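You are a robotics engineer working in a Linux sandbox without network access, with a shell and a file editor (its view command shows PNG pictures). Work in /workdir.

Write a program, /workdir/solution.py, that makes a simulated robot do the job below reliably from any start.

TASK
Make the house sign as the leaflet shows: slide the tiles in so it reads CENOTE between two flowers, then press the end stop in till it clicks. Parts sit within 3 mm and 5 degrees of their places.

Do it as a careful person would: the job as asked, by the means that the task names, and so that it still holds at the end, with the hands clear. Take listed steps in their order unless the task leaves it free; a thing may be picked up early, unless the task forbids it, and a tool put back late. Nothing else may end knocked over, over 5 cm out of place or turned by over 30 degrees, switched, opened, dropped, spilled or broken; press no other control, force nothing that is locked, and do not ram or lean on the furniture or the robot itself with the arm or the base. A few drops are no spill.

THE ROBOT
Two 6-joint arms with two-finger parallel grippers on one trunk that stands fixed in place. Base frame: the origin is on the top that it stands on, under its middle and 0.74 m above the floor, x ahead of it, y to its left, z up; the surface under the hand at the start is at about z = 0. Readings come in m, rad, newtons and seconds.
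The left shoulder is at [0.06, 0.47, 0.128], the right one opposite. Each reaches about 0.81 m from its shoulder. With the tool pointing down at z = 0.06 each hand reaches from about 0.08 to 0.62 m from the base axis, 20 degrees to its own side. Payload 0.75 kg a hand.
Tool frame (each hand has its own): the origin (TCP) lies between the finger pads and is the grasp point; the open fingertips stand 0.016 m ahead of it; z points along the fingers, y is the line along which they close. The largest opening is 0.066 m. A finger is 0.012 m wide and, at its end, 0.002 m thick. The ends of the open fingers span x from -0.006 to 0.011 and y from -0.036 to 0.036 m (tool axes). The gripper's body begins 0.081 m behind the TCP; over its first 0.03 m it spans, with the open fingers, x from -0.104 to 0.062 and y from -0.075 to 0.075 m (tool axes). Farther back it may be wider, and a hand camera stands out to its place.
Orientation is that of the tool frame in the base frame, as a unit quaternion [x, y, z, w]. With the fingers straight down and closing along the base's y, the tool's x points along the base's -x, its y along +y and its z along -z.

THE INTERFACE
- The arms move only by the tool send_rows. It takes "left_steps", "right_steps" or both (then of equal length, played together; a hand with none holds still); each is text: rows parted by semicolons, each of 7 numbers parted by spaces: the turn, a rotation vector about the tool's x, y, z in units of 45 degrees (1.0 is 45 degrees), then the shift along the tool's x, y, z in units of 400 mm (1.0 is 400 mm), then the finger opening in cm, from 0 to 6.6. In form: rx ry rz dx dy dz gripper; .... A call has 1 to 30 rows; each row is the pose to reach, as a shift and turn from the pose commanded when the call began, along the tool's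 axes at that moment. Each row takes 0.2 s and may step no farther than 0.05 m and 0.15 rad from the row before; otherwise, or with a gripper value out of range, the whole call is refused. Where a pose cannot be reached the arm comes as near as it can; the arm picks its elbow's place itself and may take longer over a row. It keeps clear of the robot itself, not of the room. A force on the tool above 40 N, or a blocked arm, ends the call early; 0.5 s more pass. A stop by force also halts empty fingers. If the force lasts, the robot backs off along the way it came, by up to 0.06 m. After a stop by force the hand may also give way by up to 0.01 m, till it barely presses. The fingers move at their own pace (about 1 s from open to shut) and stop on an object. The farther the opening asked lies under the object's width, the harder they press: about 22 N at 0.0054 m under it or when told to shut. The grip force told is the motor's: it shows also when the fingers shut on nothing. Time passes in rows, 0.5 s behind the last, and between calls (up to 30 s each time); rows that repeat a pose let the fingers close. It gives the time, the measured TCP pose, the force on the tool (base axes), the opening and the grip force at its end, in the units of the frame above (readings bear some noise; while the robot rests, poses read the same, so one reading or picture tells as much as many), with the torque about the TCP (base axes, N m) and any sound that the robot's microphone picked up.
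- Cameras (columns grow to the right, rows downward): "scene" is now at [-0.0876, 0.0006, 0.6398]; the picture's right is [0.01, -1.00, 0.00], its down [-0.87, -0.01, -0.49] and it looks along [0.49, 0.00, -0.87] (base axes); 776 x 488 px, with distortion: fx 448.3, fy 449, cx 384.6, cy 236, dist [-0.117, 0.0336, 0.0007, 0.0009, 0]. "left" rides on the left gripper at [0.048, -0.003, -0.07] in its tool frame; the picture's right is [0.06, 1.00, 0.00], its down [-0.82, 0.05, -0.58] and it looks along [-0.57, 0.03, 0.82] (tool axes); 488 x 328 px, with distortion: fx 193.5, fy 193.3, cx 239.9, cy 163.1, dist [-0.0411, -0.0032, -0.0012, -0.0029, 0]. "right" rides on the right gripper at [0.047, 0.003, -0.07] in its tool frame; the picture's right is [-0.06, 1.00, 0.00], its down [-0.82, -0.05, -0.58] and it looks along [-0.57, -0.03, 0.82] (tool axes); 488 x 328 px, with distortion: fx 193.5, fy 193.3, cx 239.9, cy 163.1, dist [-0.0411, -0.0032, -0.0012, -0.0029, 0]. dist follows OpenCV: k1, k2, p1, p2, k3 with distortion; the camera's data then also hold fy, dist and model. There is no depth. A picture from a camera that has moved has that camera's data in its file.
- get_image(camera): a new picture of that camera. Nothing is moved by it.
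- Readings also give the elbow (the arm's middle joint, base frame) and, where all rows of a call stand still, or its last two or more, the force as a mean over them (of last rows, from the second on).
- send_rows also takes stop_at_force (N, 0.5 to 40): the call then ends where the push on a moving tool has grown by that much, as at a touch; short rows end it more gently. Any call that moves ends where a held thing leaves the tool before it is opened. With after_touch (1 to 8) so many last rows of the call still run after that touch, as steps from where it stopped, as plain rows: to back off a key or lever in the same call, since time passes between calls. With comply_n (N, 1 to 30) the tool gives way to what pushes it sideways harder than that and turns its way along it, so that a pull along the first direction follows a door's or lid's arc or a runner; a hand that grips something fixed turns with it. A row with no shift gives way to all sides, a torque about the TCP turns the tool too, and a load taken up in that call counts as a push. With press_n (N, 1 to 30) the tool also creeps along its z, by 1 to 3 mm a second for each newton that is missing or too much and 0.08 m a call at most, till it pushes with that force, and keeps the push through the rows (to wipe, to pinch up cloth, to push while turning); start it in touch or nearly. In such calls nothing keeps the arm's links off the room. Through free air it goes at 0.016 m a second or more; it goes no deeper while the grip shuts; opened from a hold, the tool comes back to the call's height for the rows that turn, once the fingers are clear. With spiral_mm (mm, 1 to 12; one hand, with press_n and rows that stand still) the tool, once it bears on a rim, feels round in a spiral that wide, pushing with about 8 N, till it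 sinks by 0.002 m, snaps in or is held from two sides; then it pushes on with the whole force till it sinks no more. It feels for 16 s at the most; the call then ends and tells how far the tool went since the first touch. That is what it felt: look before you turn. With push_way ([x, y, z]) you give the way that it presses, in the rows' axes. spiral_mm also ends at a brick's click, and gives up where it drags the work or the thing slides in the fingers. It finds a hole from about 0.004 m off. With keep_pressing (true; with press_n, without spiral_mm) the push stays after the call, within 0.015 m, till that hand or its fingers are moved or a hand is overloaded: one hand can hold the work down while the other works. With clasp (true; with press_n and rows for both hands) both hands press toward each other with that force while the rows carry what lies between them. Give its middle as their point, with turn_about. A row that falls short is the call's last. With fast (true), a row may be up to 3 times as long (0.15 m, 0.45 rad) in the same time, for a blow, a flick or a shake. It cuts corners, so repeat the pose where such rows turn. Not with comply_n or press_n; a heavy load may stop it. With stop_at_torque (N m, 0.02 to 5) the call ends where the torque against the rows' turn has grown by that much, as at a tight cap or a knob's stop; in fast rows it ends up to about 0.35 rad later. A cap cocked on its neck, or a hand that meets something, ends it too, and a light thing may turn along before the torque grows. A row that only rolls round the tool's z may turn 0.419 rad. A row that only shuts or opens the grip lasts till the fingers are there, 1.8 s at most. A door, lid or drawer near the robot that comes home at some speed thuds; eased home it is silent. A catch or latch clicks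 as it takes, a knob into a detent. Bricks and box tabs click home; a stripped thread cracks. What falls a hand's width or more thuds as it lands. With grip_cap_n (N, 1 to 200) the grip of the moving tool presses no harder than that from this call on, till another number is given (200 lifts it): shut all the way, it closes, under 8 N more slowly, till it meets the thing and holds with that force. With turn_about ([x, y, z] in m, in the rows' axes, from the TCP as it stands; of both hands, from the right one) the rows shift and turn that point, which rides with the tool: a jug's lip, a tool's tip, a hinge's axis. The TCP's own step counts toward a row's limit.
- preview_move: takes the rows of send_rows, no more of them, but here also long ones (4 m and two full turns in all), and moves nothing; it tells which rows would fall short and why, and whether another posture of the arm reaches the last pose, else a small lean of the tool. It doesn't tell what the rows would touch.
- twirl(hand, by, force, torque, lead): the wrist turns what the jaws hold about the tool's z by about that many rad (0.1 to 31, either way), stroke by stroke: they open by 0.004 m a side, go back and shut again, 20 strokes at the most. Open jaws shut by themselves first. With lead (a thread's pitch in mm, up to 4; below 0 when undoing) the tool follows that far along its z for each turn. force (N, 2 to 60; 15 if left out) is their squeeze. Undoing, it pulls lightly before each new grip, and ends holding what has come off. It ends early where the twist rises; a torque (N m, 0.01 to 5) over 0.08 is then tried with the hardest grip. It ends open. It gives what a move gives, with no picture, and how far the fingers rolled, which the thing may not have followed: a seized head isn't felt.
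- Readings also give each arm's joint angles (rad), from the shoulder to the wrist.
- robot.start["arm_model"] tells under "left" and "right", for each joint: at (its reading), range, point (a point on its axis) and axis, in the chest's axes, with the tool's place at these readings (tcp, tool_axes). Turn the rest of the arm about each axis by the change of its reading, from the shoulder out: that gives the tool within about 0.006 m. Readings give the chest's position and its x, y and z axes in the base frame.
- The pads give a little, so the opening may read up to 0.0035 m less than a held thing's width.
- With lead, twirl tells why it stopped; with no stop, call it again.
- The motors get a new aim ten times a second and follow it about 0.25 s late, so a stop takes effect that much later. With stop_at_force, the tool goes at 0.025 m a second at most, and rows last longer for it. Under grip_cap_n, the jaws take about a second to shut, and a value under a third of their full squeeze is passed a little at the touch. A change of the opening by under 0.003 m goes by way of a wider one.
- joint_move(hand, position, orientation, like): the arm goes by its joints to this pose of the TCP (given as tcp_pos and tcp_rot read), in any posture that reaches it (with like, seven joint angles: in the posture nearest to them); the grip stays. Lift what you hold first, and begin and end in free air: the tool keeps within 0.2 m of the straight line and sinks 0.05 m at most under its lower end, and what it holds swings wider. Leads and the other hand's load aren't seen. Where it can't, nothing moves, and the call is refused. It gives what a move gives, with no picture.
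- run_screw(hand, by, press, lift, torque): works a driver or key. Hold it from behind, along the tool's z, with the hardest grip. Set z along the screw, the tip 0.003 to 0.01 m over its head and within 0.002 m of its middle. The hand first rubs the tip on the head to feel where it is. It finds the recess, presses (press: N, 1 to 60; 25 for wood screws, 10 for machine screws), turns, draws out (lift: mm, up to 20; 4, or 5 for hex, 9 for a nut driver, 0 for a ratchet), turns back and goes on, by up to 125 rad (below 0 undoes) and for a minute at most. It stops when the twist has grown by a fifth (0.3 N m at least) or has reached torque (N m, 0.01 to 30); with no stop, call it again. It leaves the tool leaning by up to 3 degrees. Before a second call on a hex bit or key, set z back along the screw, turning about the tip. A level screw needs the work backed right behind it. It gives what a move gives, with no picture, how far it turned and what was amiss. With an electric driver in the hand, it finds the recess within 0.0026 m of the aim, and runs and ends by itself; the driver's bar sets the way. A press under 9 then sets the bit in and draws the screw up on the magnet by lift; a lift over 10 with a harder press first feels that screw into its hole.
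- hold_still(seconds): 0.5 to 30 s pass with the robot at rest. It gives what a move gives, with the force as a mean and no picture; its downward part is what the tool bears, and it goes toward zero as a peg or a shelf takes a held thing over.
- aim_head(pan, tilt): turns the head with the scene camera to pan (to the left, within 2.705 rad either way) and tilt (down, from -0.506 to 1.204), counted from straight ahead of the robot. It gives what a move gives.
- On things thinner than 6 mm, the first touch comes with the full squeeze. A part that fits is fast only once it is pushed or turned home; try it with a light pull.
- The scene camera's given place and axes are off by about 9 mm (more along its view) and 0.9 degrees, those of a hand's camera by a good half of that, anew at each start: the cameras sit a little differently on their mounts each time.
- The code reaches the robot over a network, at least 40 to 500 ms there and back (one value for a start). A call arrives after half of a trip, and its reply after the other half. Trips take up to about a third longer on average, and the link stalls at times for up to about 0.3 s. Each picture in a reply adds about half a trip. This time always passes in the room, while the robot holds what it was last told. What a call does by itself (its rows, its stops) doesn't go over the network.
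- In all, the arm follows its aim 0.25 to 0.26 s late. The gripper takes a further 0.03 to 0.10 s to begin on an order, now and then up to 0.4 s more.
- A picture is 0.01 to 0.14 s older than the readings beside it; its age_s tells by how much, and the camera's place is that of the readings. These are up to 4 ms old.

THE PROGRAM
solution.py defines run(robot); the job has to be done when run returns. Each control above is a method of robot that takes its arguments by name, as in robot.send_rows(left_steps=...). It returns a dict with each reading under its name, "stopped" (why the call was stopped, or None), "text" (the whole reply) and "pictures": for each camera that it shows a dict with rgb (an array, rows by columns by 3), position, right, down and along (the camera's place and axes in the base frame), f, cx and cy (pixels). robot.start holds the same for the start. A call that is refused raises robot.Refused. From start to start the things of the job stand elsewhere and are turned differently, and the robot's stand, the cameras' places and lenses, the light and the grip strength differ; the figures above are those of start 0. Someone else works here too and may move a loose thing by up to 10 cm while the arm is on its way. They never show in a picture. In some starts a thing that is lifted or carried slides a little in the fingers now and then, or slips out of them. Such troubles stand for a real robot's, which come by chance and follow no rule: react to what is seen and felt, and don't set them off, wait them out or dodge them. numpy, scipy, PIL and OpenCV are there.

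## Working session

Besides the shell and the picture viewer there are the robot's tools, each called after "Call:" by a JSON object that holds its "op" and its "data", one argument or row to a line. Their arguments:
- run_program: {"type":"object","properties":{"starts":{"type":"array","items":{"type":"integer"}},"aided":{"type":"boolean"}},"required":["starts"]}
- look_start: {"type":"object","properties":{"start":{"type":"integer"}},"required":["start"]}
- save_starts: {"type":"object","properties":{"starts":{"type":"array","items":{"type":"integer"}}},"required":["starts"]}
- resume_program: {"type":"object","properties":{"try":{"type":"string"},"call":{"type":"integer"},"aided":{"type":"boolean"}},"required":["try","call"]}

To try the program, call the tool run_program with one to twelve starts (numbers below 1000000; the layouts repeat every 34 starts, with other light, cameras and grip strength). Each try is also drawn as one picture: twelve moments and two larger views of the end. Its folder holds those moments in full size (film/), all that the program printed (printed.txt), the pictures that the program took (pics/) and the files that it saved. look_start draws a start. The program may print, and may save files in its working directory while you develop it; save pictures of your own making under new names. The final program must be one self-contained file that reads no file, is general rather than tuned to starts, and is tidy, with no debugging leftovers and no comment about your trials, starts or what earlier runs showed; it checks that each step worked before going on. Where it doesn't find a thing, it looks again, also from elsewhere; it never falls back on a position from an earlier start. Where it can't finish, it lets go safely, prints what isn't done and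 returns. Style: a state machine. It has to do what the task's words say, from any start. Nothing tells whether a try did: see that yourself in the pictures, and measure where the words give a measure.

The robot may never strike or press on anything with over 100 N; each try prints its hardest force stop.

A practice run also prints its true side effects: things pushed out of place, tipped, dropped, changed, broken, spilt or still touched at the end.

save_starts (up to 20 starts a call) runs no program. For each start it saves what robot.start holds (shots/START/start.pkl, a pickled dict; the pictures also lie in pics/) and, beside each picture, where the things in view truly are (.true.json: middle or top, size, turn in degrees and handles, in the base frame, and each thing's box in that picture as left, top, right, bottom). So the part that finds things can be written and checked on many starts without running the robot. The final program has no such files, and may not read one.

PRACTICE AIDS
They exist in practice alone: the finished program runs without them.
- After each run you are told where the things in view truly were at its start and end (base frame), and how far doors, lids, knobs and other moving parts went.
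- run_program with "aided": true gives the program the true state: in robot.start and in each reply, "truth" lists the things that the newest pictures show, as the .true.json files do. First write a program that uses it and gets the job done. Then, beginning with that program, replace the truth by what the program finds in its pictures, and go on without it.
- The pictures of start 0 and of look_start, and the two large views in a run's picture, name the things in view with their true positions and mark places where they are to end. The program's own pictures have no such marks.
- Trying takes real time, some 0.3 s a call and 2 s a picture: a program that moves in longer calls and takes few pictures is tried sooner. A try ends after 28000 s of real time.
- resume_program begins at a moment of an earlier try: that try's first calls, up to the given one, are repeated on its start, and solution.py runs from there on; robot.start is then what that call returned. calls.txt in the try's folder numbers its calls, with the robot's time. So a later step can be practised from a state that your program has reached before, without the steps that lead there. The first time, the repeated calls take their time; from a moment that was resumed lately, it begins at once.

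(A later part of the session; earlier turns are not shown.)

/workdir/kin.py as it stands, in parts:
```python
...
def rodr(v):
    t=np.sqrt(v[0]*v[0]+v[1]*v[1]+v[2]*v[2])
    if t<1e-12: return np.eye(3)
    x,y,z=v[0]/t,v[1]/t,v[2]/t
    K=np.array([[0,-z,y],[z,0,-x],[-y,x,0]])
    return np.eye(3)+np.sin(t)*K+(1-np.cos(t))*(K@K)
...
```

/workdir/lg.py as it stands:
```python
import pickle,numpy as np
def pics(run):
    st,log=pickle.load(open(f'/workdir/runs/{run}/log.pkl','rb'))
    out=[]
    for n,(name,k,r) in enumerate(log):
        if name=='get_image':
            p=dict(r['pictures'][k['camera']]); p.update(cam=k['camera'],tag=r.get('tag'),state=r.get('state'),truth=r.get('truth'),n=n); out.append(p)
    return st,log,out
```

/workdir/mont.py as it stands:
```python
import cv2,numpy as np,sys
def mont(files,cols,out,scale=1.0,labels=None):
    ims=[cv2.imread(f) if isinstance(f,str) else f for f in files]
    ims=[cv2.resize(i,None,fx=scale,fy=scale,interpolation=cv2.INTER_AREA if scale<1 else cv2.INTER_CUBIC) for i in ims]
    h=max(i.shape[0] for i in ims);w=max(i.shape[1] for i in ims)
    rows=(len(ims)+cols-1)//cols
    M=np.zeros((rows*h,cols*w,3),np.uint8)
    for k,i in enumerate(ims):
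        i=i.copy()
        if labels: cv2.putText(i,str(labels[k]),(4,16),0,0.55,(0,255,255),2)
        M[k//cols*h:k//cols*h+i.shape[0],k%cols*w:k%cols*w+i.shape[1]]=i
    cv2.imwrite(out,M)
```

View /workdir/v/a.png

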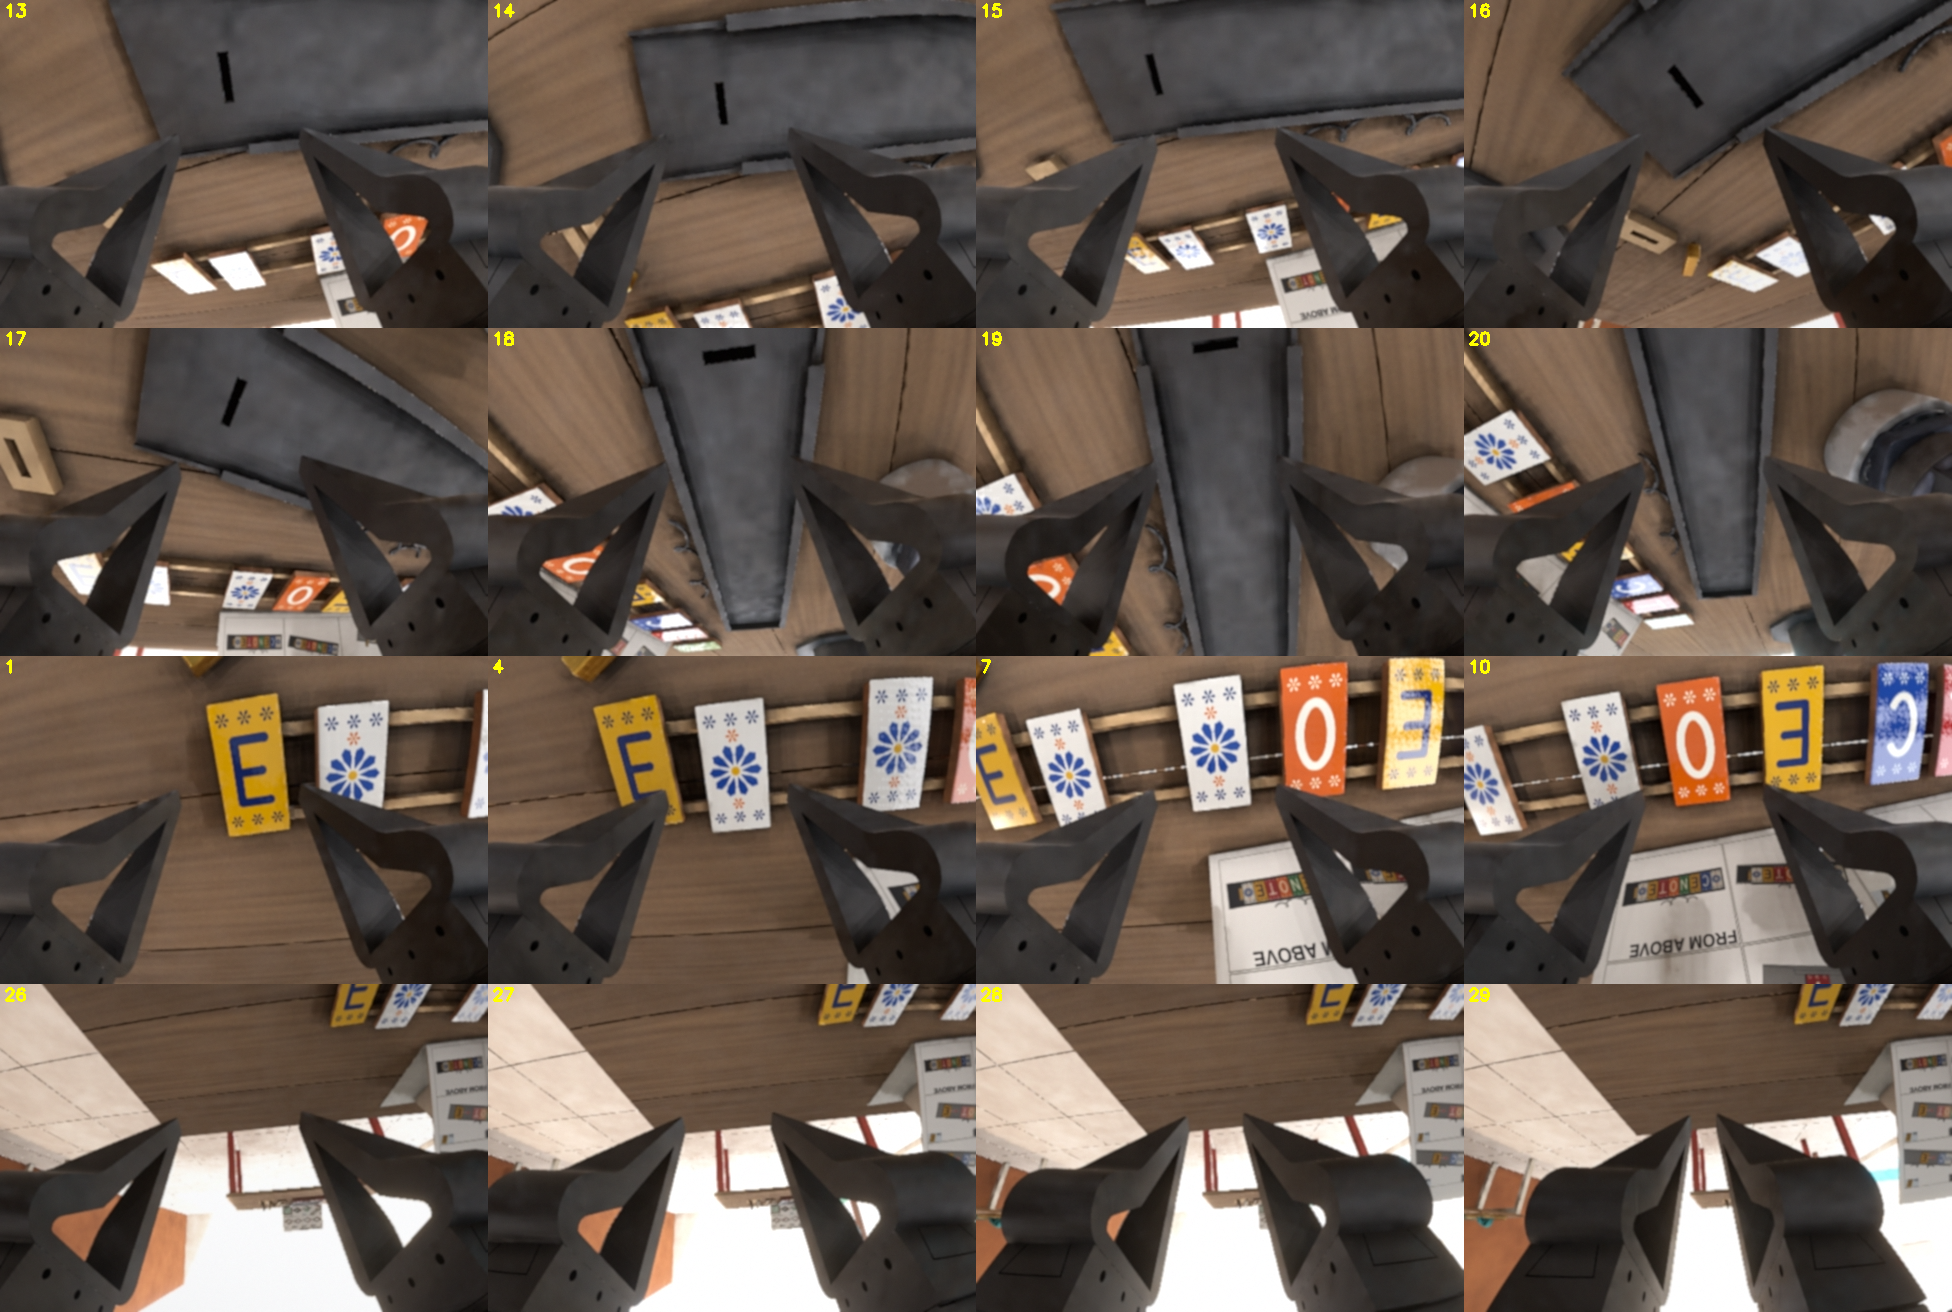

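```bash
cd /workdir; cat > cam.py <<'E'
import numpy as np, cv2
from kin import *
class Cam:
    def __init__(s,p):
        s.rgb=p['rgb']; s.c=np.array(p['position'],float)
        s.R=Rot.from_matrix(np.array([p['right'],p['down'],p['along']]).T).as_matrix()
        s.K=np.array([[p['f'],0,p['cx']],[0,p['fy'],p['cy']],[0,0,1.]]); s.d=np.array(p['dist'],float)
    def pc(s,X):
        x=X[...,0]/X[...,2];y=X[...,1]/X[...,2];r=x*x+y*y;k1,k2,p1,p2,k3=s.d
        g=1+r*(k1+r*(k2+r*k3))
        return np.stack([s.K[0,0]*(x*g+2*p1*x*y+p2*(r+2*x*x))+s.K[0,2],s.K[1,1]*(y*g+p1*(r+2*y*y)+2*p2*x*y)+s.K[1,2]],-1)
    def proj(s,P): return s.pc((np.asarray(P)-s.c)@s.R)
    def rayc(s,uv):
        n=cv2.undistortPointsIter(np.array(uv,float).reshape(-1,1,2),s.K,s.d,None,None,(3,30,1e-9)).reshape(-1,2)
        return np.c_[n,np.ones(len(n))]
    def plane(s,uv,z):
        d=s.rayc(uv)@s.R.T; return s.c+d*((z-s.c[2])/d[:,2])[:,None]
def samp(im,uv,interp=cv2.INTER_LINEAR):
    uv=np.asarray(uv,np.float32)
    if uv.ndim==2: return cv2.remap(im,uv[None,:,0],uv[None,:,1],interp)[0]
    return cv2.remap(im,uv[...,0],uv[...,1],interp)
E
cat > t1.py <<'E'
from cam import *; from lg import *; from mont import *
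st,log,P=pics('006_start5')
T=[t for t in P[1]['truth'] if 'tile' in t['name']]
names='F1 C E2 N O T E1 F2'.split()
ims=[];lab=[]
res={}
for i in [1,4,7,10,32,35,38,41]:
    C=Cam(P[i]); im=C.rgb.astype(np.float32)
    for nm,t in zip(names,T):
        Rt=Rot.from_euler('z',t['yaw'],degrees=True).as_matrix(); c=np.array(t['centre'])+[0,0,.004]
        uv=C.proj(c)
        if abs(uv[0]-240)>75: continue
        # coarse: shift that maximises brightness of the rectangle
        gx,gy=np.meshgrid(np.arange(-55,55.1),np.arange(80,-80.1,-1))
        G=c+np.stack([gx,gy,0*gx],-1)/1e3@Rt.T
        r=samp(im,C.proj(G)).max(2)
        b=cv2.blur(np.minimum(r,150),(44,91)); b[:55]=0;b[-55:]=0;b[:,:30]=0;b[:,-30:]=0
        k=np.unravel_index(b.argmax(),b.shape); c=G[k]
        X=np.array([[-24,47.5,0],[24,47.5,0],[24,-47.5,0],[-24,-47.5,0]])/1e3
        Rc=C.R.T@Rt; tc=C.R.T@(c-C.c)
        from scipy.optimize import least_squares
        for rng in (7,4,2,1.5):
            pts=[];ob=[]
            for a in range(4):
                A,B=X[a],X[(a+1)%4]; d=(B-A)/np.linalg.norm(B-A); n=np.array([-d[1],d[0],0])
                for f in np.linspace(.08,.92,25):
                    s=np.linspace(-rng,rng,61)/1e3; L=A+(B-A)*f+s[:,None]*n
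                    u=C.pc(L@Rc.T+tc); v=samp(im,u,cv2.INTER_CUBIC)
                    g=cv2.GaussianBlur(-np.gradient(v.sum(1))[None],(0,0),3)[0]; j=g.argmax()
                    if 0<j<60: pts.append((a,));ob.append(u[j])
            ray=C.rayc(ob); ax=np.array([[1,0,1,0][a[0]] for a in pts]); val=np.array([[.0475,.024,-.0475,-.024][a[0]] for a in pts])
            def f(x):
                R=Rc@rodr(x[:3]);t_=tc+x[3:]
                o=-R.T@t_; d=ray@R; Q=o-d*(o[2]/d[:,2])[:,None]
                return (Q[np.arange(len(ax)),ax]-val)*1e3
            x=least_squares(f,np.zeros(6),loss='cauchy',f_scale=0.3).x
            Rc=Rc@rodr(x[:3]);tc=tc+x[3:]
        gx,gy=np.meshgrid(np.arange(-28,28,.25)+.125,np.arange(52,-52,-.25)-.125)
        r=samp(im,C.pc(np.stack([gx,gy,0*gx],-1)/1e3@Rc.T+tc),cv2.INTER_CUBIC)
        ims.append(np.clip(r[...,::-1],0,255).astype(np.uint8));lab.append(f'{i}{nm}')
mont(ims,8,'v/a.png',1,lab)
E
python3 t1.py
```

```text
(no output)
```

View /workdir/v/a.png

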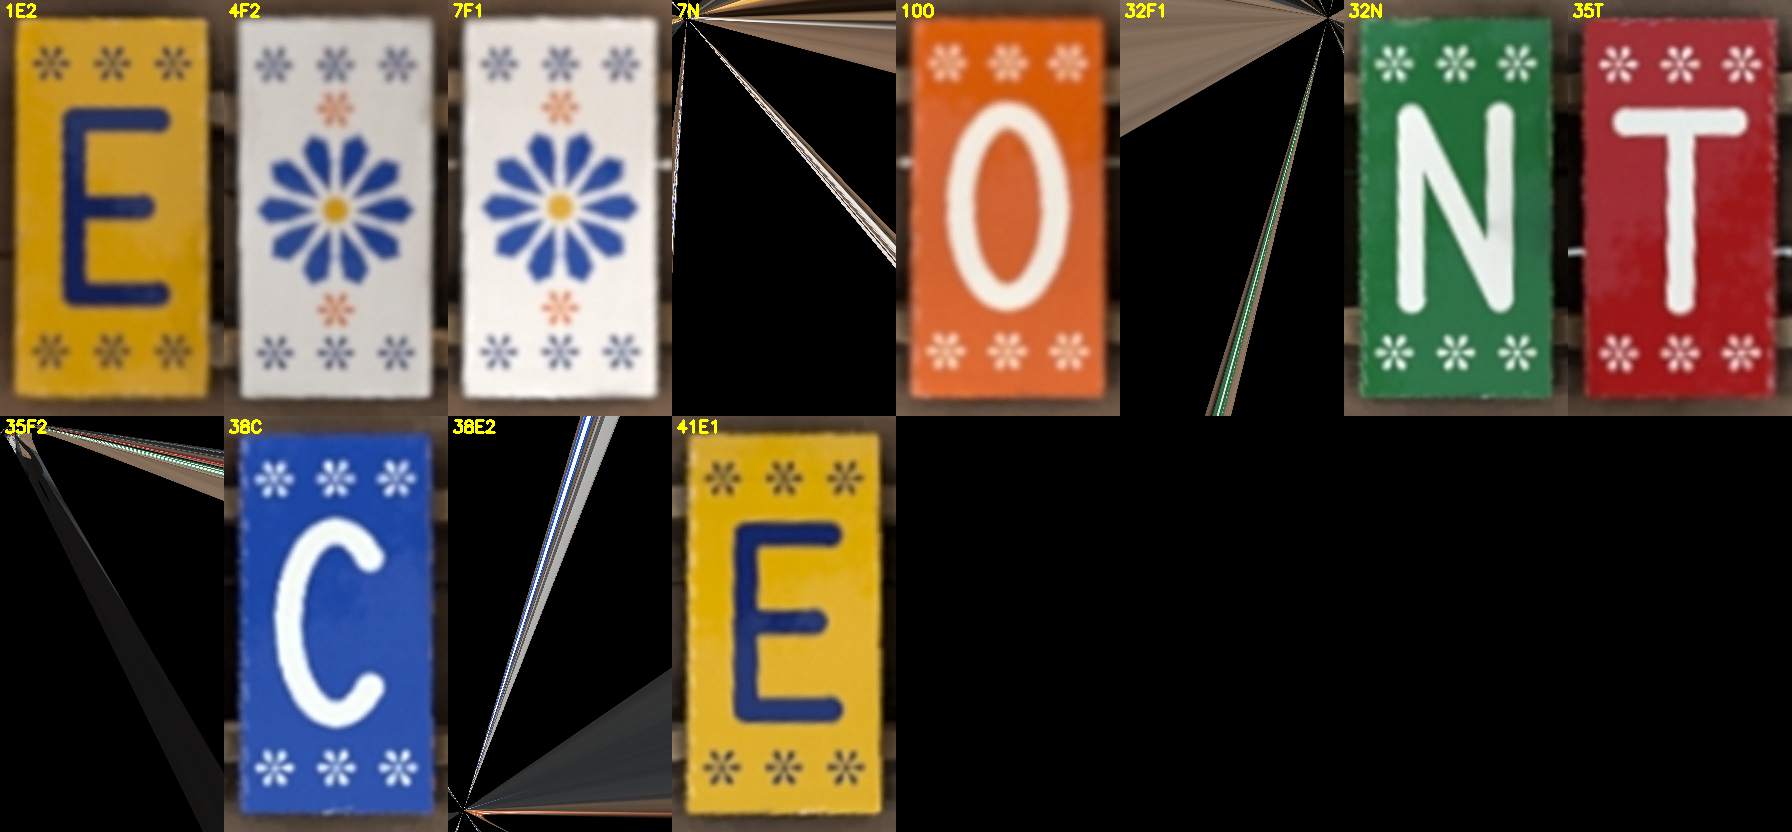

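```bash
cd /workdir; cat >> t1.py <<'E'
pickle.dump(dict(zip(lab,ims)),open('faces.pkl','wb'))
E
python3 t1.py; cat > t2.py <<'E'
import pickle,numpy as np,cv2
from scipy.optimize import least_squares
from mont import *
F=pickle.load(open('faces.pkl','rb'))
gx,gy=np.meshgrid(np.arange(-28,28,.25)+.125,np.arange(52,-52,-.25)-.125)
def seg(x,y,pts):
    d=np.full(x.shape,1e9)
    for (a,b),(c,e) in zip(pts[:-1],pts[1:]):
        t=np.clip(((x-a)*(c-a)+(y-b)*(e-b))/((c-a)**2+(e-b)**2),0,1); d=np.minimum(d,np.hypot(x-a-t*(c-a),y-b-t*(e-b)))
    return d
def petals(x,y,n,r0,r1,r2,w):
    a=(np.arctan2(y,x)+np.pi/n)%(2*np.pi/n)-np.pi/n; r=np.hypot(x,y); u,v=r*np.cos(a),np.abs(r*np.sin(a))
    return np.maximum(((v*(r1-r0))-w*(u-r0))/np.hypot(w,r1-r0),(v*(r2-r1)+w*(u-r2))/np.hypot(w,r2-r1))
cov=lambda d:np.clip(.5-d/.3,0,1)
def arc(rx,ry,a,cx=0): t=np.radians(np.linspace(a,360-a,33)); return list(zip(cx+rx*np.cos(t),ry*np.sin(t)))
def face(k,p):
    ox,oy,sx,sy,r0,r1,r2,w,sig=p[:9];q=p[9:]; x=gx-ox;y=gy-oy
    T=cov(petals((x+sx/2)%sx-sx/2,np.abs(y)-sy,6,r0,r1,r2,w))*(np.abs(x)<1.5*sx)
    if k=='E': d=np.minimum(seg(x,y,[(q[1],q[2]),(q[3],q[2]),(q[3],-q[2]),(q[1],-q[2])]),seg(x,y,[(q[3],0),(q[4],0)]))-q[0]
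    if k=='N': d=seg(x,y,[(-q[1],-q[2]),(-q[1],q[2]),(q[1],-q[2]),(q[1],q[2])])-q[0]
    if k=='T': d=np.minimum(seg(x,y,[(-q[1],q[2]),(q[1],q[2])]),seg(x,y,[(0,q[2]),(0,q[3])]))-q[0]
    if k=='O': d=seg(x,y,arc(q[1],q[2],0))-q[0]
    if k=='C': d=seg(x,y,arc(q[1],q[2],q[3],q[4]))-q[0]
    if k=='F':
        d=petals(x,y,10,*q[:4]); T=T+q[5]*cov(petals(x,np.abs(y)-q[4],6,r0,r1,r2,w))+q[6]*cov(np.hypot(x,y)-3)
    return cv2.GaussianBlur(T+cov(d),(41,41),abs(sig)*4)
init={'E':[3,11.5,22,-9.5,7.7],'N':[3.2,11.2,23],'T':[3.2,13.5,21.6,-23.2],'O':[3.2,12.2,23],'C':[3.2,11.8,23,45,0],'F':[2,16,19.5,3.7,25.3,.4,.3]}
m=(np.abs(gx)<22)&(np.abs(gy)<45)
out=[]
for nm in ['1E2','41E1','4F2','7F1','10O','32N','35T','38C']:
    k=nm.lstrip('0123456789')[0]; g=F[nm].astype(float).mean(2)
    def f(p,full=False):
        T=face(k,p); B=np.stack([np.ones_like(gx),gx,gy,T,T*gy],-1); c=np.linalg.lstsq(B[m][::3],g[m][::3],rcond=None)[0]
        return B@c if full else (B[m][::3]@c-g[m][::3])
    r=least_squares(f,np.r_[0,0,15.4,36.1,.5,3.6,4.8,1.,.6,init[k]],diff_step=None,x_scale=1,max_nfev=25,jac=lambda p:np.stack([(f(p+e)-f(p-e))/.1 for e in np.eye(len(p))*.05],1))
    print(nm,np.round(r.x,2).tolist(),round(r.fun.std(),1))
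E
time python3 t2.py
```

```text
1E2 [0.05, 0.19, 15.33, 35.93, -0.11, 4.21, 4.57, 0.69, 0.64, 2.8, 11.73, 21.87, -9.5, 7.7] 5.4
41E1 [0.01, 0.33, 15.42, 36.17, -0.05, 4.2, 4.81, 0.81, 0.48, 2.96, 11.75, 22.01, -9.54, 7.77] 5.9
4F2 [-0.08, -0.49, 15.27, 35.98, -0.1, 4.07, 4.76, 0.89, 0.79, 4.37, 15.89, 19.85, 3.61, 25.1, 0.72, 0.64] 5.2
7F1 [0.06, 0.09, 15.31, 36.01, -0.12, 4.22, 4.74, 0.94, 0.79, 4.34, 15.96, 19.85, 3.65, 25.07, 0.71, 0.59] 5.5
10O [-0.05, 0.3, 15.3, 36.05, 0.19, 4.3, 4.92, 1.23, 0.85, 3.37, 11.86, 22.81] 4.3
32N [-0.07, -0.0, 15.38, 36.15, 0.04, 4.14, 4.96, 1.1, 0.52, 3.25, 11.1, 22.91] 7.1
35T [0.15, -0.22, 15.34, 36.12, 0.04, 4.22, 4.93, 1.11, 0.57, 3.36, 13.51, 21.72, -23.07] 6.9
38C [0.03, 0.22, 15.37, 36.14, 0.16, 4.12, 4.96, 1.09, 0.56, 3.28, 11.94, 22.85, 44.29, 0.03] 6.3
real	0m40.553s
user	0m48.360s
sys	0m0.915s
```

```bash
cd /workdir; mkdir -p src; cat > src/p1_base.py <<'E'
import functools

import cv2
import numpy as np
from scipy import ndimage
from scipy.spatial.transform import Rotation

MM = 0.001
DEG = np.pi / 180
UP = np.array([0.0, 0.0, 1.0])


# ---------------------------------------------------------------- poses (4 x 4)

def turn(vector):
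    """Rotation matrix of a rotation vector."""
    return cv2.Rodrigues(np.asarray(vector, float))[0]


def turn_vector(matrix):
    return Rotation.from_matrix(matrix[:3, :3]).as_rotvec()


def pose(position=(0, 0, 0), rotation=None):
    result = np.eye(4)
    result[:3, 3] = position
    if rotation is not None:
        result[:3, :3] = rotation
    return result


def flat_pose(x, y, z, yaw):
    return pose((x, y, z), turn((0, 0, yaw)))


def shift(x=0.0, y=0.0, z=0.0):
    return pose((x, y, z))


def spin(x=0.0, y=0.0, z=0.0):
    return pose(rotation=turn((x, y, z)))


def inverse(t):
    return pose(-t[:3, :3].T @ t[:3, 3], t[:3, :3].T)


def apply(t, points):
    return np.asarray(points) @ t[:3, :3].T + t[:3, 3]


def nudged(t, step):
    """The pose after a small step (shift, turn) along its own axes."""
    return t @ pose(step[:3], turn(step[3:]))


def step_between(a, b):
    relative = inverse(a) @ b
    return np.r_[relative[:3, 3], turn_vector(relative)]


def yaw_of(t):
    return np.arctan2(t[1, 0], t[0, 0])


def tilt_of(t):
    return np.arccos(np.clip(t[2, 2], -1, 1))


def wrapped(angle, period=2 * np.pi):
    return (angle + period / 2) % period - period / 2


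def gap(a, b):
    """Level distance between two poses."""
    return np.linalg.norm(a[:2, 3] - b[:2, 3])


def skew(v):
    return np.array([[0, -v[2], v[1]], [v[2], 0, -v[0]], [-v[1], v[0], 0]])


# ---------------------------------------------------------------- pictures

class View:
    """A picture with its lens and the camera's pose in the base frame."""

    def __init__(self, picture):
        self.rgb = np.asarray(picture["rgb"], np.float32)
        axes = np.array([picture["right"], picture["down"], picture["along"]]).T
        self.pose = pose(picture["position"], Rotation.from_matrix(axes).as_matrix())
        self.lens = np.array([[picture["f"], 0, picture["cx"]],
                              [0, picture.get("fy", picture["f"]), picture["cy"]], [0, 0, 1.0]])
        self.distortion = np.array(picture.get("dist", np.zeros(5)), float)
        self.clear = np.zeros(self.rgb.shape[:2], np.float32)
        self.clear[2:-2, 2:-2] = 1

    def project(self, points):
        local = (np.asarray(points) - self.pose[:3, 3]) @ self.pose[:3, :3]
        depth = np.maximum(local[..., 2], 1e-4)
        x, y = local[..., 0] / depth, local[..., 1] / depth
        k1, k2, p1, p2, k3 = self.distortion
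        r = x * x + y * y
        near = np.minimum(r, 4.0)
        gain = 1 + near * (k1 + near * (k2 + near * k3))
        u = x * gain + 2 * p1 * x * y + p2 * (near + 2 * x * x)
        v = y * gain + p1 * (near + 2 * y * y) + 2 * p2 * x * y
        pixels = np.stack([u * self.lens[0, 0] + self.lens[0, 2], v * self.lens[1, 1] + self.lens[1, 2]], -1)
        return np.where((r < 6)[..., None], pixels, -1e3)

    def rays(self, pixels):
        flat = cv2.undistortPointsIter(np.array(pixels, float).reshape(-1, 1, 2), self.lens, self.distortion,
                                       None, None, (cv2.TERM_CRITERIA_COUNT, 20, 0)).reshape(-1, 2)
        return np.c_[flat, np.ones(len(flat))] @ self.pose[:3, :3].T

    def pixel_size(self, point):
        """Metres that a pixel covers at a point."""
        return max((point - self.pose[:3, 3]) @ self.pose[:3, 2], 0.02) / self.lens[0, 0]

    def sample(self, points, image=None):
        """Colours at a grid of points, and whether each is in plain view."""
        pixels = self.project(points).astype(np.float32)
        values = cv2.remap(self.rgb if image is None else image, pixels, None, cv2.INTER_LINEAR)
        return values, cv2.remap(self.clear, pixels, None, cv2.INTER_LINEAR) > 0.99

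    def top_down(self, area, height, cell):
        """The picture laid on a level plane: rows along x, columns along y."""
        x0, x1, y0, y1 = area
        x, y = np.meshgrid(np.arange(x0, x1, cell), np.arange(y0, y1, cell), indexing="ij")
        points = np.stack([x, y, np.full_like(x, height)], -1)
        smoothing = 0.4 * cell / self.pixel_size(points.mean((0, 1)))
        return (points, *self.sample(points, blurred(self.rgb, smoothing)))


def blurred(image, sigma):
    return cv2.GaussianBlur(image, (0, 0), sigma) if sigma > 0.25 else image


def blurred_within(image, mask, sigma):
    mask = mask.astype(np.float32)
    return blurred(image * mask, sigma) / np.maximum(blurred(mask, sigma), 1e-3)


def peaks(score, count, spacing):
    """Indices of the highest local maxima."""
    found = np.argwhere((score == ndimage.maximum_filter(score, spacing)) & (score > 0))
    return [tuple(k) for k in found[np.argsort(-score[tuple(found.T)])[:count]]]

E
cat > src/p3_tiles.py <<'E'

# ---------------------------------------------------------------- tiles
# A tile's pose is that of its painted face: x to the reader's right, y to the letter's top.

TILE_WIDTH, TILE_LENGTH, TILE_THICKNESS = 48 * MM, 95 * MM, 8 * MM
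SIGN = "*CENOTE*"
SAME_UPSIDE_DOWN = "*NO"
WHITE, INK_BLUE, WOOD = (235, 235, 230), (35, 60, 150), (85, 68, 55)
GROUND_AND_INK = {"*": ((220, 220, 220), INK_BLUE), "C": ((40, 75, 175), WHITE), "E": ((215, 165, 20), (30, 40, 100)),
                  "N": ((40, 112, 65), WHITE), "O": ((218, 92, 25), WHITE), "T": ((162, 30, 42), WHITE)}
FACE_CELL = 0.25


def oval(first, last):
    angles = np.linspace(first, last, 41) * DEG
    return list(zip(11.9 * np.cos(angles), 22.85 * np.sin(angles)))


STROKES = {"C": [oval(44.3, 315.7)], "O": [oval(0, 360)],
           "E": [[(11.7, 22), (-9.5, 22), (-9.5, -22), (11.7, -22)], [(-9.5, 0), (7.7, 0)]],
           "N": [[(-11.1, -22.9), (-11.1, 22.9), (11.1, -22.9), (11.1, 22.9)]],
           "T": [[(-13.5, 21.8), (13.5, 21.8)], [(0, 21.8), (0, -23)]]}


@functools.cache
def tile_face(kind):
    """How much ink lies on each cell of the face (rows along y)."""
    x, y = np.meshgrid(np.arange(-24, 24.01, FACE_CELL), np.arange(-47.5, 47.51, FACE_CELL))

    def inside(distance):
        return np.clip(0.5 - distance / FACE_CELL, 0, 1)

    def rosette(x, y, petals, root, widest, tip, half):
        angle, radius = wrapped(np.arctan2(y, x), 2 * np.pi / petals), np.hypot(x, y)
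        u, v = radius * np.cos(angle), np.abs(radius * np.sin(angle))
        return inside(np.maximum((v * (widest - root) - half * (u - root)) / np.hypot(half, widest - root),
                                 (v * (tip - widest) + half * (u - tip)) / np.hypot(half, tip - widest)))

    small = (6, 0, 4.2, 4.85, 1.0)
    ink = sum(rosette(x - across, np.abs(y) - 36.1, *small) for across in (-15.36, 0, 15.36))
    if kind == "*":
        ink += rosette(x, y, 10, 4.3, 15.9, 19.9, 3.7) + 0.7 * rosette(x, np.abs(y) - 25.1, *small)
        return (ink + 0.5 * inside(np.hypot(x, y) - 3)).astype(np.float32)
    distance = np.full(x.shape, np.inf)
    for stroke in STROKES[kind]:
        for (a, b), (c, d) in zip(stroke, stroke[1:]):
            along = np.clip(((x - a) * (c - a) + (y - b) * (d - b)) / ((c - a) ** 2 + (d - b) ** 2), 0, 1)
            distance = np.minimum(distance, np.hypot(x - a - along * (c - a), y - b - along * (d - b)))
    return (ink + inside(distance - 3.15)).astype(np.float32)


def ink_at(kind, x, y, blur):
    cells = np.stack([x / MM + 24, y / MM + 47.5], -1) / FACE_CELL
    return cv2.remap(blurred(tile_face(kind), blur / MM / FACE_CELL), cells.astype(np.float32), None, cv2.INTER_LINEAR)


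def fit_tile(view, kind, guess, tilt_spread=10 * DEG, height_spread=20 * MM, blurs=(3, 1.6, 0.7)):
    """Aligns the drawn face with the picture. Gives the pose, the likeness (to 1) and the share in view."""
    pixel = view.pixel_size(guess[:3, 3])
    ground, ink = np.array(GROUND_AND_INK[kind], np.float32)
    channel = (ink - ground) / np.abs(ink - ground).sum() + np.sign((ink - ground).sum()) / 3
    image = blurred(view.rgb @ channel.astype(np.float32), 0.5)
    stiffness = np.array([0, 0, 1 / height_spread, 1 / tilt_spread, 1 / tilt_spread, 0]) ** 2 + 1
    tile, likeness, share = guess, 0.0, 0.0
    for blur in np.array(blurs) * MM:
        cell = max(0.6 * blur, min(0.8 * pixel, 1.2 * MM), 0.6 * MM)
        rim = min(1.2 * MM + pixel, 3 * MM)
        x, y = np.meshgrid(np.arange(rim - TILE_WIDTH / 2, TILE_WIDTH / 2 - rim, cell),
                           np.arange(rim - TILE_LENGTH / 2, TILE_LENGTH / 2 - rim, cell))
        points = np.stack([x, y, 0 * x], -1)
        drawn = ink_at(kind, x, y, 0.9 * pixel)
        for _ in range(7):
            seen, clear = view.sample(apply(tile, points), image)
            share = clear.mean()
            if share < 0.3:
                return tile, 0.0, share
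            seen, wanted = (blurred_within(a, clear, blur / cell) for a in (seen, drawn))
            slope_y, slope_x = (s[clear] for s in np.gradient(wanted, cell))
            seen, wanted, p = seen[clear], wanted[clear], points[clear]
            u, v = p[:, 0] / TILE_WIDTH, p[:, 1] / TILE_LENGTH
            shading = np.c_[np.ones_like(u), u, v, u * v, v * v, wanted, wanted * u, wanted * v]
            light = np.linalg.lstsq(shading, seen, rcond=None)[0]
            rest = seen - shading @ light
            plain = seen - shading[:, :5] @ np.linalg.lstsq(shading[:, :5], seen, rcond=None)[0]
            likeness = np.sqrt(max(0, 1 - rest.var() / (plain.var() + 1e-9))) * (light[5] > 0)
            sight = p - apply(inverse(tile), view.pose[:3, 3])
            slope = np.c_[slope_x, slope_y, -(slope_x * sight[:, 0] + slope_y * sight[:, 1]) / sight[:, 2]]
            slope *= -(light[5] + light[6] * u + light[7] * v)[:, None]
            design = np.c_[slope, np.cross(p, slope), shading]
            noise = rest.std() + 1e-3
            weight = 1 / (1 + (rest / (2 * noise)) ** 2) / noise ** 2 * cell ** 2 / (12 * (blur ** 2 + pixel ** 2))
            normal, drive = (design.T * weight) @ design + 1e-9 * np.eye(14), (design.T * weight) @ rest
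            normal[:6, :6] += np.diag(stiffness)
            drive[:6] += stiffness * step_between(tile, guess)
            step = np.linalg.solve(normal, drive)[:6]
            size = np.linalg.norm(step[:3]) + 0.04 * np.linalg.norm(step[3:])
            tile = nudged(tile, step * min(1, 12 * MM / (size + 1e-9)))
            if size < 0.08 * blur:
                break
    return tile, likeness, share


def tile_candidates(view, kinds, area, height, count):
    """Likely poses of each kind of tile, by matching its colours in a top-down map."""
    cell = 3 * MM
    points, colours, clear = view.top_down(area, height, cell)
    if clear.sum() < 100:
        return {kind: [] for kind in kinds}
    colours = np.where(clear[..., None], colours, np.median(colours[clear], 0)).astype(np.float32)
    squares = (colours ** 2).sum(-1)
    dx, dy = np.meshgrid(*[np.arange(-20, 21) * cell] * 2, indexing="ij")
    best = {kind: np.zeros(clear.shape + (2,)) for kind in kinds}
    padded = cv2.copyMakeBorder(colours, 20, 20, 20, 20, cv2.BORDER_REPLICATE)
    for yaw in np.arange(-180, 0, 10) * DEG:
        x, y = dx * np.cos(yaw) + dy * np.sin(yaw), dy * np.cos(yaw) - dx * np.sin(yaw)
        outside = np.maximum(np.abs(x) - TILE_WIDTH / 2, np.abs(y) - TILE_LENGTH / 2)
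        window = (outside < 4 * MM).astype(np.float32)
        face = np.clip(0.5 - outside / cell, 0, 1)[..., None]
        spread = cv2.filter2D(squares, -1, window) - (cv2.filter2D(colours, -1, window) ** 2).sum(-1) / window.sum()
        spread = np.sqrt(np.maximum(spread, 0) + 15 ** 2 * window.sum())
        for kind in kinds:
            ground, ink = np.array(GROUND_AND_INK[kind])
            for way in (1,) if kind in SAME_UPSIDE_DOWN else (1, -1):
                drawn = ground + (ink - ground) * ink_at(kind, way * x, way * y, 2.2 * MM)[..., None]
                drawn = face * drawn + (1 - face) * WOOD
                drawn = (drawn - drawn[window > 0].mean(0)) * window[..., None]
                drawn = (drawn / np.linalg.norm(drawn)).astype(np.float32)
                score = cv2.matchTemplate(padded, drawn, cv2.TM_CCORR) / spread
                better = score > best[kind][..., 0]
                best[kind][better, 0], best[kind][better, 1] = score[better], yaw + (way < 0) * np.pi
    return {kind: [flat_pose(*points[k], best[kind][k][1]) for k in peaks(best[kind][..., 0], count, 9)
                   if best[kind][k][0] > 0.3] for kind in kinds}


def find_tiles(view, kinds, area, height=18 * MM, count=4):
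    """The tiles of those kinds in view, as (kind, pose, likeness), the surest first."""
    fits = []
    for kind, guesses in tile_candidates(view, kinds, area, height, count).items():
        for guess in guesses:
            tries = [guess @ spin(x=lean * DEG) for lean in (0, 14, -14)]
            if kind not in SAME_UPSIDE_DOWN:
                tries += [t @ spin(z=np.pi) for t in tries]
            best = None
            for start in tries:
                fit = fit_tile(view, kind, start, height_spread=5 * MM)
                if best is None or fit[1] > best[1]:
                    best = fit
                if best[1] > 0.9:
                    break
            if best[1] > 0.72 and best[2] > 0.6 and tilt_of(best[0]) < 45 * DEG and gap(best[0], guess) < 25 * MM:
                fits.append((kind, best[0], best[1]))
    found = []
    for kind, tile, likeness in sorted(fits, key=lambda fit: -fit[2]):
        if all(gap(tile, other) > 25 * MM for _, other, _ in found) and sum(k == kind for k, _, _ in found) < SIGN.count(kind):
            found.append((kind, tile, likeness))
    return found

E
cat > V.py <<'E'
import glob,pickle,json,time
for _f in sorted(glob.glob('/workdir/src/p[0-9]*.py')): exec(compile(open(_f).read(),_f,'exec'))
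np.set_printoptions(precision=2,suppress=True,linewidth=200)
from mont import mont
from lg import pics
def shot(s): return pickle.load(open(f'/workdir/shots/{s}/start.pkl','rb'))
def truth(s): return json.load(open(f'/workdir/shots/{s}/pics/000_scene.true.json'))['things']
KINDS='*CENOTE*'
ORDER='*CENOTE*'
E
cat > t3.py <<'E'
from V import *
import sys
for s in map(int,sys.argv[1:]):
    v=View(shot(s)['pictures']['scene']); T=[t for t in truth(s) if 'tile' in t['name']]
    t0=time.process_time(); f=find_tiles(v,'*CENOT',(0.05,0.62,-0.58,0.55)); dt=time.process_time()-t0
    o=''
    for k,t in zip('*CENOTE*'[:1]+'CENOTE*',T):
        c=np.array(t['centre']); m=[x for x in f if np.linalg.norm(x[1][:2,3]-c[:2])<.035]
        if not m: o+=f' [{k} MISSING]'; continue
        kk,tp,l=m[0]; o+=f" {kk}{'' if kk==k else '!!'} {l:.2f} {np.linalg.norm(tp[:2,3]-c[:2])*1e3:2.0f} {wrapped(yaw_of(tp)-t['yaw']*DEG)/DEG:3.0f} {tilt_of(tp)/DEG:2.0f}/{t['tilt']}|"
    print(s,len(f),f'{dt:.1f}s',o)
E
OMP_NUM_THREADS=1 python3 t3.py $(seq 0 39)
```

```text
0 8 3.6s  * 0.99 16   1  1/0| C 1.00 15   0  1/0| E 0.99 15   0  1/0| N 0.99  9   1  1/0| O 1.00 15   0  1/0| T 1.00 12   0  1/0| E 0.92 11   0  0/0| * 0.98 12   0 14/14|
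1 8 3.4s  * 0.99 12   1  1/0| C 1.00 13  -0  1/0| E 0.99 14  -0  1/0| N 0.98 12   1 23/23| O 1.00 12   0  1/0| T 0.99 12   1  1/0| E 1.00 12   1  1/0| * 0.99 14  -0  1/0|
2 8 3.4s  * 0.98 29  -1 12/15| C 0.99 22  -0  1/0| E 0.91 31  -1 15/14| N 0.99 21  -0  1/0| O 0.99 26  -1  9/9| T 0.99 21  -1  1/0| E 0.99 23  -0  1/0| * 0.98 27  -1  1/0|
3 8 3.5s  * 0.98 13   0  1/0| C 0.99 17  -0  2/0| E 0.99 11   0  1/0| N 0.99 17  -0  2/0| O 0.99 14  -0  2/0| T 0.99 15  -1  2/0| E 0.99 17  -0  2/0| * 0.98 13  -0  2/0|
4 8 3.5s  * 0.99 12  -0  1/0| C 1.00 14  -0  0/0| E 0.99 12   0  0/0| N 0.98 15   0 25/26| O 0.99 14  -0  0/0| T 0.99 16  -0  1/0| E 1.00 11   0  1/0| * 0.98 12  -0  1/0|
5 8 3.3s  * 0.99  7   1  1/0| C 1.00  9   0  1/0| E 1.00  7   1  1/0| N 0.99 12   1  2/0| O 0.99  7   1  1/0| T 0.99 12   0  1/0| E 0.99  7   1  1/0| * 0.99  8   1  1/0|
6 8 3.5s  * 0.98 19  -0  3/0| C 0.99 26  -1  4/0| E 0.99 15   1  3/0| N 0.99 17  -0  2/0| O 0.99 18  -0  3/0| T 0.99 32  -1  4/0| E 0.99 24  -0  3/0| * 0.98 17  -0  3/0|
7 8 3.8s  * 0.98  7  -0  0/0| C 0.99  4  -0  0/0| E 0.99  7   0  1/0| N 0.99  6  -0  1/0| O 0.95  9  -1  0/0| T 0.99  9  -1  0/0| E 0.99  8   0  0/0| * 0.98  9   0  0/0|
8 8 3.3s  * 0.97  7   0 11/10| C 1.00 10   0  1/0| E 0.99 10  -0  1/0| N 0.99  7   0  7/8| O 1.00 11  -1  1/0| T 0.99  7  -0  1/0| E 0.99 10  -1  1/0| * 0.97  9  -0 14/14|
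9 8 3.6s  * 0.98  3   1  1/0| C 0.99  4   0  1/0| E 1.00  3   0  0/0| N 0.99  2  -0  1/0| O 0.99  4  -0  1/0| T 0.99  2   0  1/0| E 0.99  3   0  1/0| * 0.99  4  -0  1/0|
10 8 3.7s  * 0.98 12   0  1/0| C 0.99 11   0  1/0| E 0.99 13   1  1/0| N 0.99 12   1  1/0| O 0.99 11   1  1/0| T 0.99 12  -0  2/0| E 0.99 12   1  1/0| * 0.98 12   1  1/0|
11 8 3.7s  * 0.98 11   0  2/0| C 0.99 14   0  2/0| E 0.98 11   1  2/0| N 0.99 13   0  1/0| O 0.99 12  -0  2/0| T 0.99 13  -0  1/0| E 0.99 14   0  1/0| * 0.97 12   0  1/0|
12 8 3.7s  * 0.98 17   0  1/0| C 0.99 16   0  1/0| E 0.99 21   0 13/14| N 0.99 17  -0  3/0| O 0.99 19   0  0/0| T 0.99 13   0  1/0| E 0.99 16  -0  1/0| * 0.98 17   0  1/0|
13 8 3.5s  * 0.93 28   0  3/0| C 0.99 17   1  2/0| E 0.99 22   0  3/0| N 0.99 16   0  2/0| O 0.99 16   0  3/0| T 0.99 19   1  6/9| E 0.99 18   1  2/0| * 0.99 21   0  2/0|
14 7 3.5s  [* MISSING] C 0.99  8  -1  1/0| E 0.98  9   0  1/0| N 0.99  8  -0  2/0| O 0.99 10   0  0/0| T 0.99 10   0  1/0| E 0.99  7   0  0/0| * 0.91 10  -1  0/0|
15 8 3.6s  * 0.98 21   0  0/0| C 0.99 22   1  0/0| E 0.99 21   0  0/0| N 1.00 18   0  0/0| O 0.99 22   1  0/0| T 0.99 21  -0  0/0| E 0.99 21   0  1/0| * 0.98 22   1  1/0|
16 8 3.5s  * 0.98 19   0  2/0| C 0.99 18   0  2/0| E 0.99 20   0  2/0| N 1.00 14   1  1/0| O 0.99 18   1  2/0| T 0.99 19   1  2/0| E 0.99 18   1  2/0| * 0.97 22   0  2/0|
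17 8 3.6s  * 0.99 18   1  2/0| C 0.99 16  -1  2/0| E 0.99 15   0  2/0| N 0.99 11  -0  2/0| O 0.99 14  -0  2/0| T 0.99 18  -0  3/0| E 0.99 18  -0  2/0| * 0.98 15  -0  2/0|
18 8 3.5s  * 0.99 14   0 11/10| C 1.00 16  -0  1/0| E 1.00 14   1 11/10| N 1.00 12   1  1/0| O 0.99 15   1  1/0| T 0.99 16  -0  1/0| E 1.00 17  -0  1/0| * 0.98 14   1  1/0|
19 8 3.1s  * 0.99  9  -1  1/0| C 0.99  4  -1  1/0| E 0.99 13  -1  1/0| N 0.99  3  -2 11/10| O 0.98  7  -1  1/0| T 0.99  4  -2  1/0| E 0.99  5  -1 12/13| * 0.98 14  -1 14/14|
20 8 3.2s  * 0.98 13   0 13/14| C 0.99 14   0  1/0| E 0.99 12   0  1/0| N 0.99 14   1  1/0| O 1.00 13   0  1/0| T 0.99 15   1  1/0| E 0.99 14   0  1/0| * 0.99 13   1  1/0|
21 8 3.3s  * 0.99 13  -0  1/0| C 0.99  9  -0  1/0| E 0.99 14   1 15/14| N 0.98 12   1  1/0| O 0.99 10  -0  1/0| T 0.99 10  -0 14/13| E 0.99  9  -0  1/0| * 0.99 13   1  1/0|
22 8 3.3s  * 0.99 14   1 10/10| C 1.00 13  -0  1/0| E 0.97 11   0  9/9| N 1.00 19   0  0/0| O 0.99 11   0  2/0| T 1.00 18   1 13/13| E 0.99 10  -0  1/0| * 0.99 10   0  1/0|
23 8 3.4s  * 0.99 12  -0  1/0| C 1.00 11  -0  0/0| E 0.99 12   0  1/0| N 1.00 14  -0  1/0| O 1.00 11  -1  1/0| T 0.99 13  -0  0/0| E 1.00 11   0  0/0| * 0.99 11  -1  0/0|
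24 8 3.4s  * 0.97  8  -0  2/0| C 0.99  7   1  2/0| E 0.99 11  -0  3/0| N 0.99 11   1  2/0| O 0.99  4   0  3/0| T 0.99 11   1  2/0| E 0.99  7   1  2/0| * 0.98  7  -0  2/0|
25 8 3.3s  * 0.97 27   1 15/14| C 0.99 30   0  2/0| E 0.99 30   1  1/0| N 0.99 25   1  1/0| O 0.99 28   1  1/0| T 0.99 30   1  2/0| E 0.99 29   1  2/0| * 0.96 30   1  8/10|
26 8 3.4s  * 0.98 17   1  2/0| C 0.99 14   1  1/0| E 0.99 18   1  2/0| N 0.98 11   0  1/0| O 0.99 14   1  2/0| T 0.99 15   0  2/0| E 0.99 15   1  2/0| * 0.98 17   1  1/0|
27 8 3.4s  * 0.98 11  -0  0/0| C 0.99 12  -1  1/0| E 0.99 13   0 10/10| N 1.00 14  -1  2/0| O 0.99 12  -1  1/0| T 0.91 14  -0 15/15| E 0.99 11  -0  1/0| * 0.92 13  -0  1/0|
28 8 3.0s  * 0.98  7   0  1/0| C 0.99  6  -0  1/0| E 0.99 10   0  1/0| N 0.99  7   1  2/0| O 0.99  7   0  1/0| T 0.99  4   0  2/0| E 0.99  6   0  1/0| * 0.98  9   1  1/0|
29 8 3.5s  * 0.99 11   0  0/0| C 1.00 14  -0  1/0| E 1.00 12  -0  1/0| N 0.99 12   0  1/0| O 1.00 12  -0  1/0| T 0.99 12  -1  1/0| E 1.00 13  -0  1/0| * 0.98 10   0  1/0|
30 8 3.4s  * 0.98 20  -1  1/0| C 1.00 16  -1  1/0| E 0.99 23  -0  1/0| N 0.99 16  -1  1/0| O 0.99 17  -0 16/14| T 0.99 15  -1  2/0| E 0.99 17  -0  1/0| * 0.97 21   0  1/0|
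31 8 3.5s  * 0.98  7   0  1/0| C 0.99  2   0  0/0| E 0.99  6   1  0/0| N 0.99  1   1  1/0| O 1.00  4   0  0/0| T 0.99  2   1  1/0| E 0.99  5   0  1/0| * 0.97  6   1  8/8|
32 7 3.8s  [* MISSING] C 0.99 16  -0  2/0| E 0.99 16   1  2/0| N 0.98 18   0  2/0| O 0.97 18  -0  3/0| T 0.99 12   0  2/0| E 0.99 16   0  2/0| * 0.99 16   0  2/0|
33 8 3.6s  * 0.99  1   1  0/0| C 1.00  6   1  0/0| E 0.99  6   1  0/0| N 1.00 11   1  1/0| O 1.00  2   1  1/0| T 1.00  9   1  0/0| E 0.94  6   1  1/0| * 0.99  3   1  1/0|
34 8 3.6s  * 0.98 18   0  1/0| C 0.99 16   1  1/0| E 0.99 19   1  2/0| N 0.99 13   1  2/0| O 0.99 17   1  2/0| T 0.99 15   0  2/0| E 0.92 15   0  0/0| * 0.98 16   0 14/14|
35 8 3.4s  * 0.99 20   0  2/0| C 0.99 23  -1  2/0| E 0.99 17  -0  1/0| N 0.98 21   0 23/23| O 1.00 19  -1  1/0| T 0.99 24  -1  2/0| E 1.00 21  -0  1/0| * 0.99 18  -0  1/0|
36 7 3.7s  * 0.99 27  -0 13/15| C 1.00 23  -0  1/0| [E MISSING] N 1.00 25   0  1/0| O 1.00 26  -1  8/9| T 0.99 23  -0  1/0| E 1.00 23   0  1/0| * 0.99 25  -0  2/0|
37 8 3.4s  * 0.98  2  -0  1/0| C 0.98  7  -0  2/0| E 0.99  0   0  2/0| N 0.99  7  -0  2/0| O 0.99  3   0  2/0| T 0.99  9  -1  2/0| E 0.99  5  -0  1/0| * 0.98  2  -0  1/0|
38 8 3.7s  * 0.99 27  -0  2/0| C 1.00 24  -0  1/0| E 0.99 27   0  2/0| N 0.98 24   1 25/26| O 1.00 25  -0  2/0| T 1.00 24  -0  1/0| E 1.00 24   0  1/0| * 0.98 28  -0  2/0|
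39 8 3.7s  * 0.99 13   1  0/0| C 1.00 15   1  0/0| E 1.00 11   2  0/0| N 1.00 17   1  1/0| O 1.00 13   1  1/0| T 0.99 16   1  1/0| E 1.00 14   1  0/0| * 0.99 13   2  0/0|
```

```bash
cd /workdir; cat > t4.py <<'E'
from V import *
st,log,P=pics('006_start5')
def zoom(im,x0,x1,y0,y1,z,step=20,gam=.6):
    a=(255*(im[y0:y1,x0:x1,::-1]/255.)**gam).astype(np.uint8); a=cv2.resize(a,None,fx=z,fy=z,interpolation=cv2.INTER_CUBIC)
    for x in range((x0+step-1)//step*step,x1,step):
        X=int((x-x0+.5)*z); cv2.line(a,(X,0),(X,8),(0,255,255),1); cv2.putText(a,str(x),(X-12,20),0,.4,(0,255,255),1)
        for y in range((y0+step-1)//step*step,y1,step): cv2.circle(a,(X,int((y-y0+.5)*z)),1,(0,0,255),-1)
    for y in range((y0+step-1)//step*step,y1,step):
        Y=int((y-y0+.5)*z); cv2.putText(a,str(y),(2,Y+4),0,.4,(0,255,255),1)
    return a
if __name__=='__main__':
    print([(P[i]['state'][P[i]['cam']+'_finger_gap']) for i in list(range(26,32))+list(range(44,50))])
    mont([zoom(P[i]['rgb'],0,488,110,328,2) for i in (26,44,28,46,30,48)],2,'v/a.png')
E
python3 t4.py
```

```text
[0.0661, 0.0482, 0.03, 0.014, 0.0, 0.0658, 0.0661, 0.0478, 0.0299, 0.0142, 0.0, 0.0658]
```

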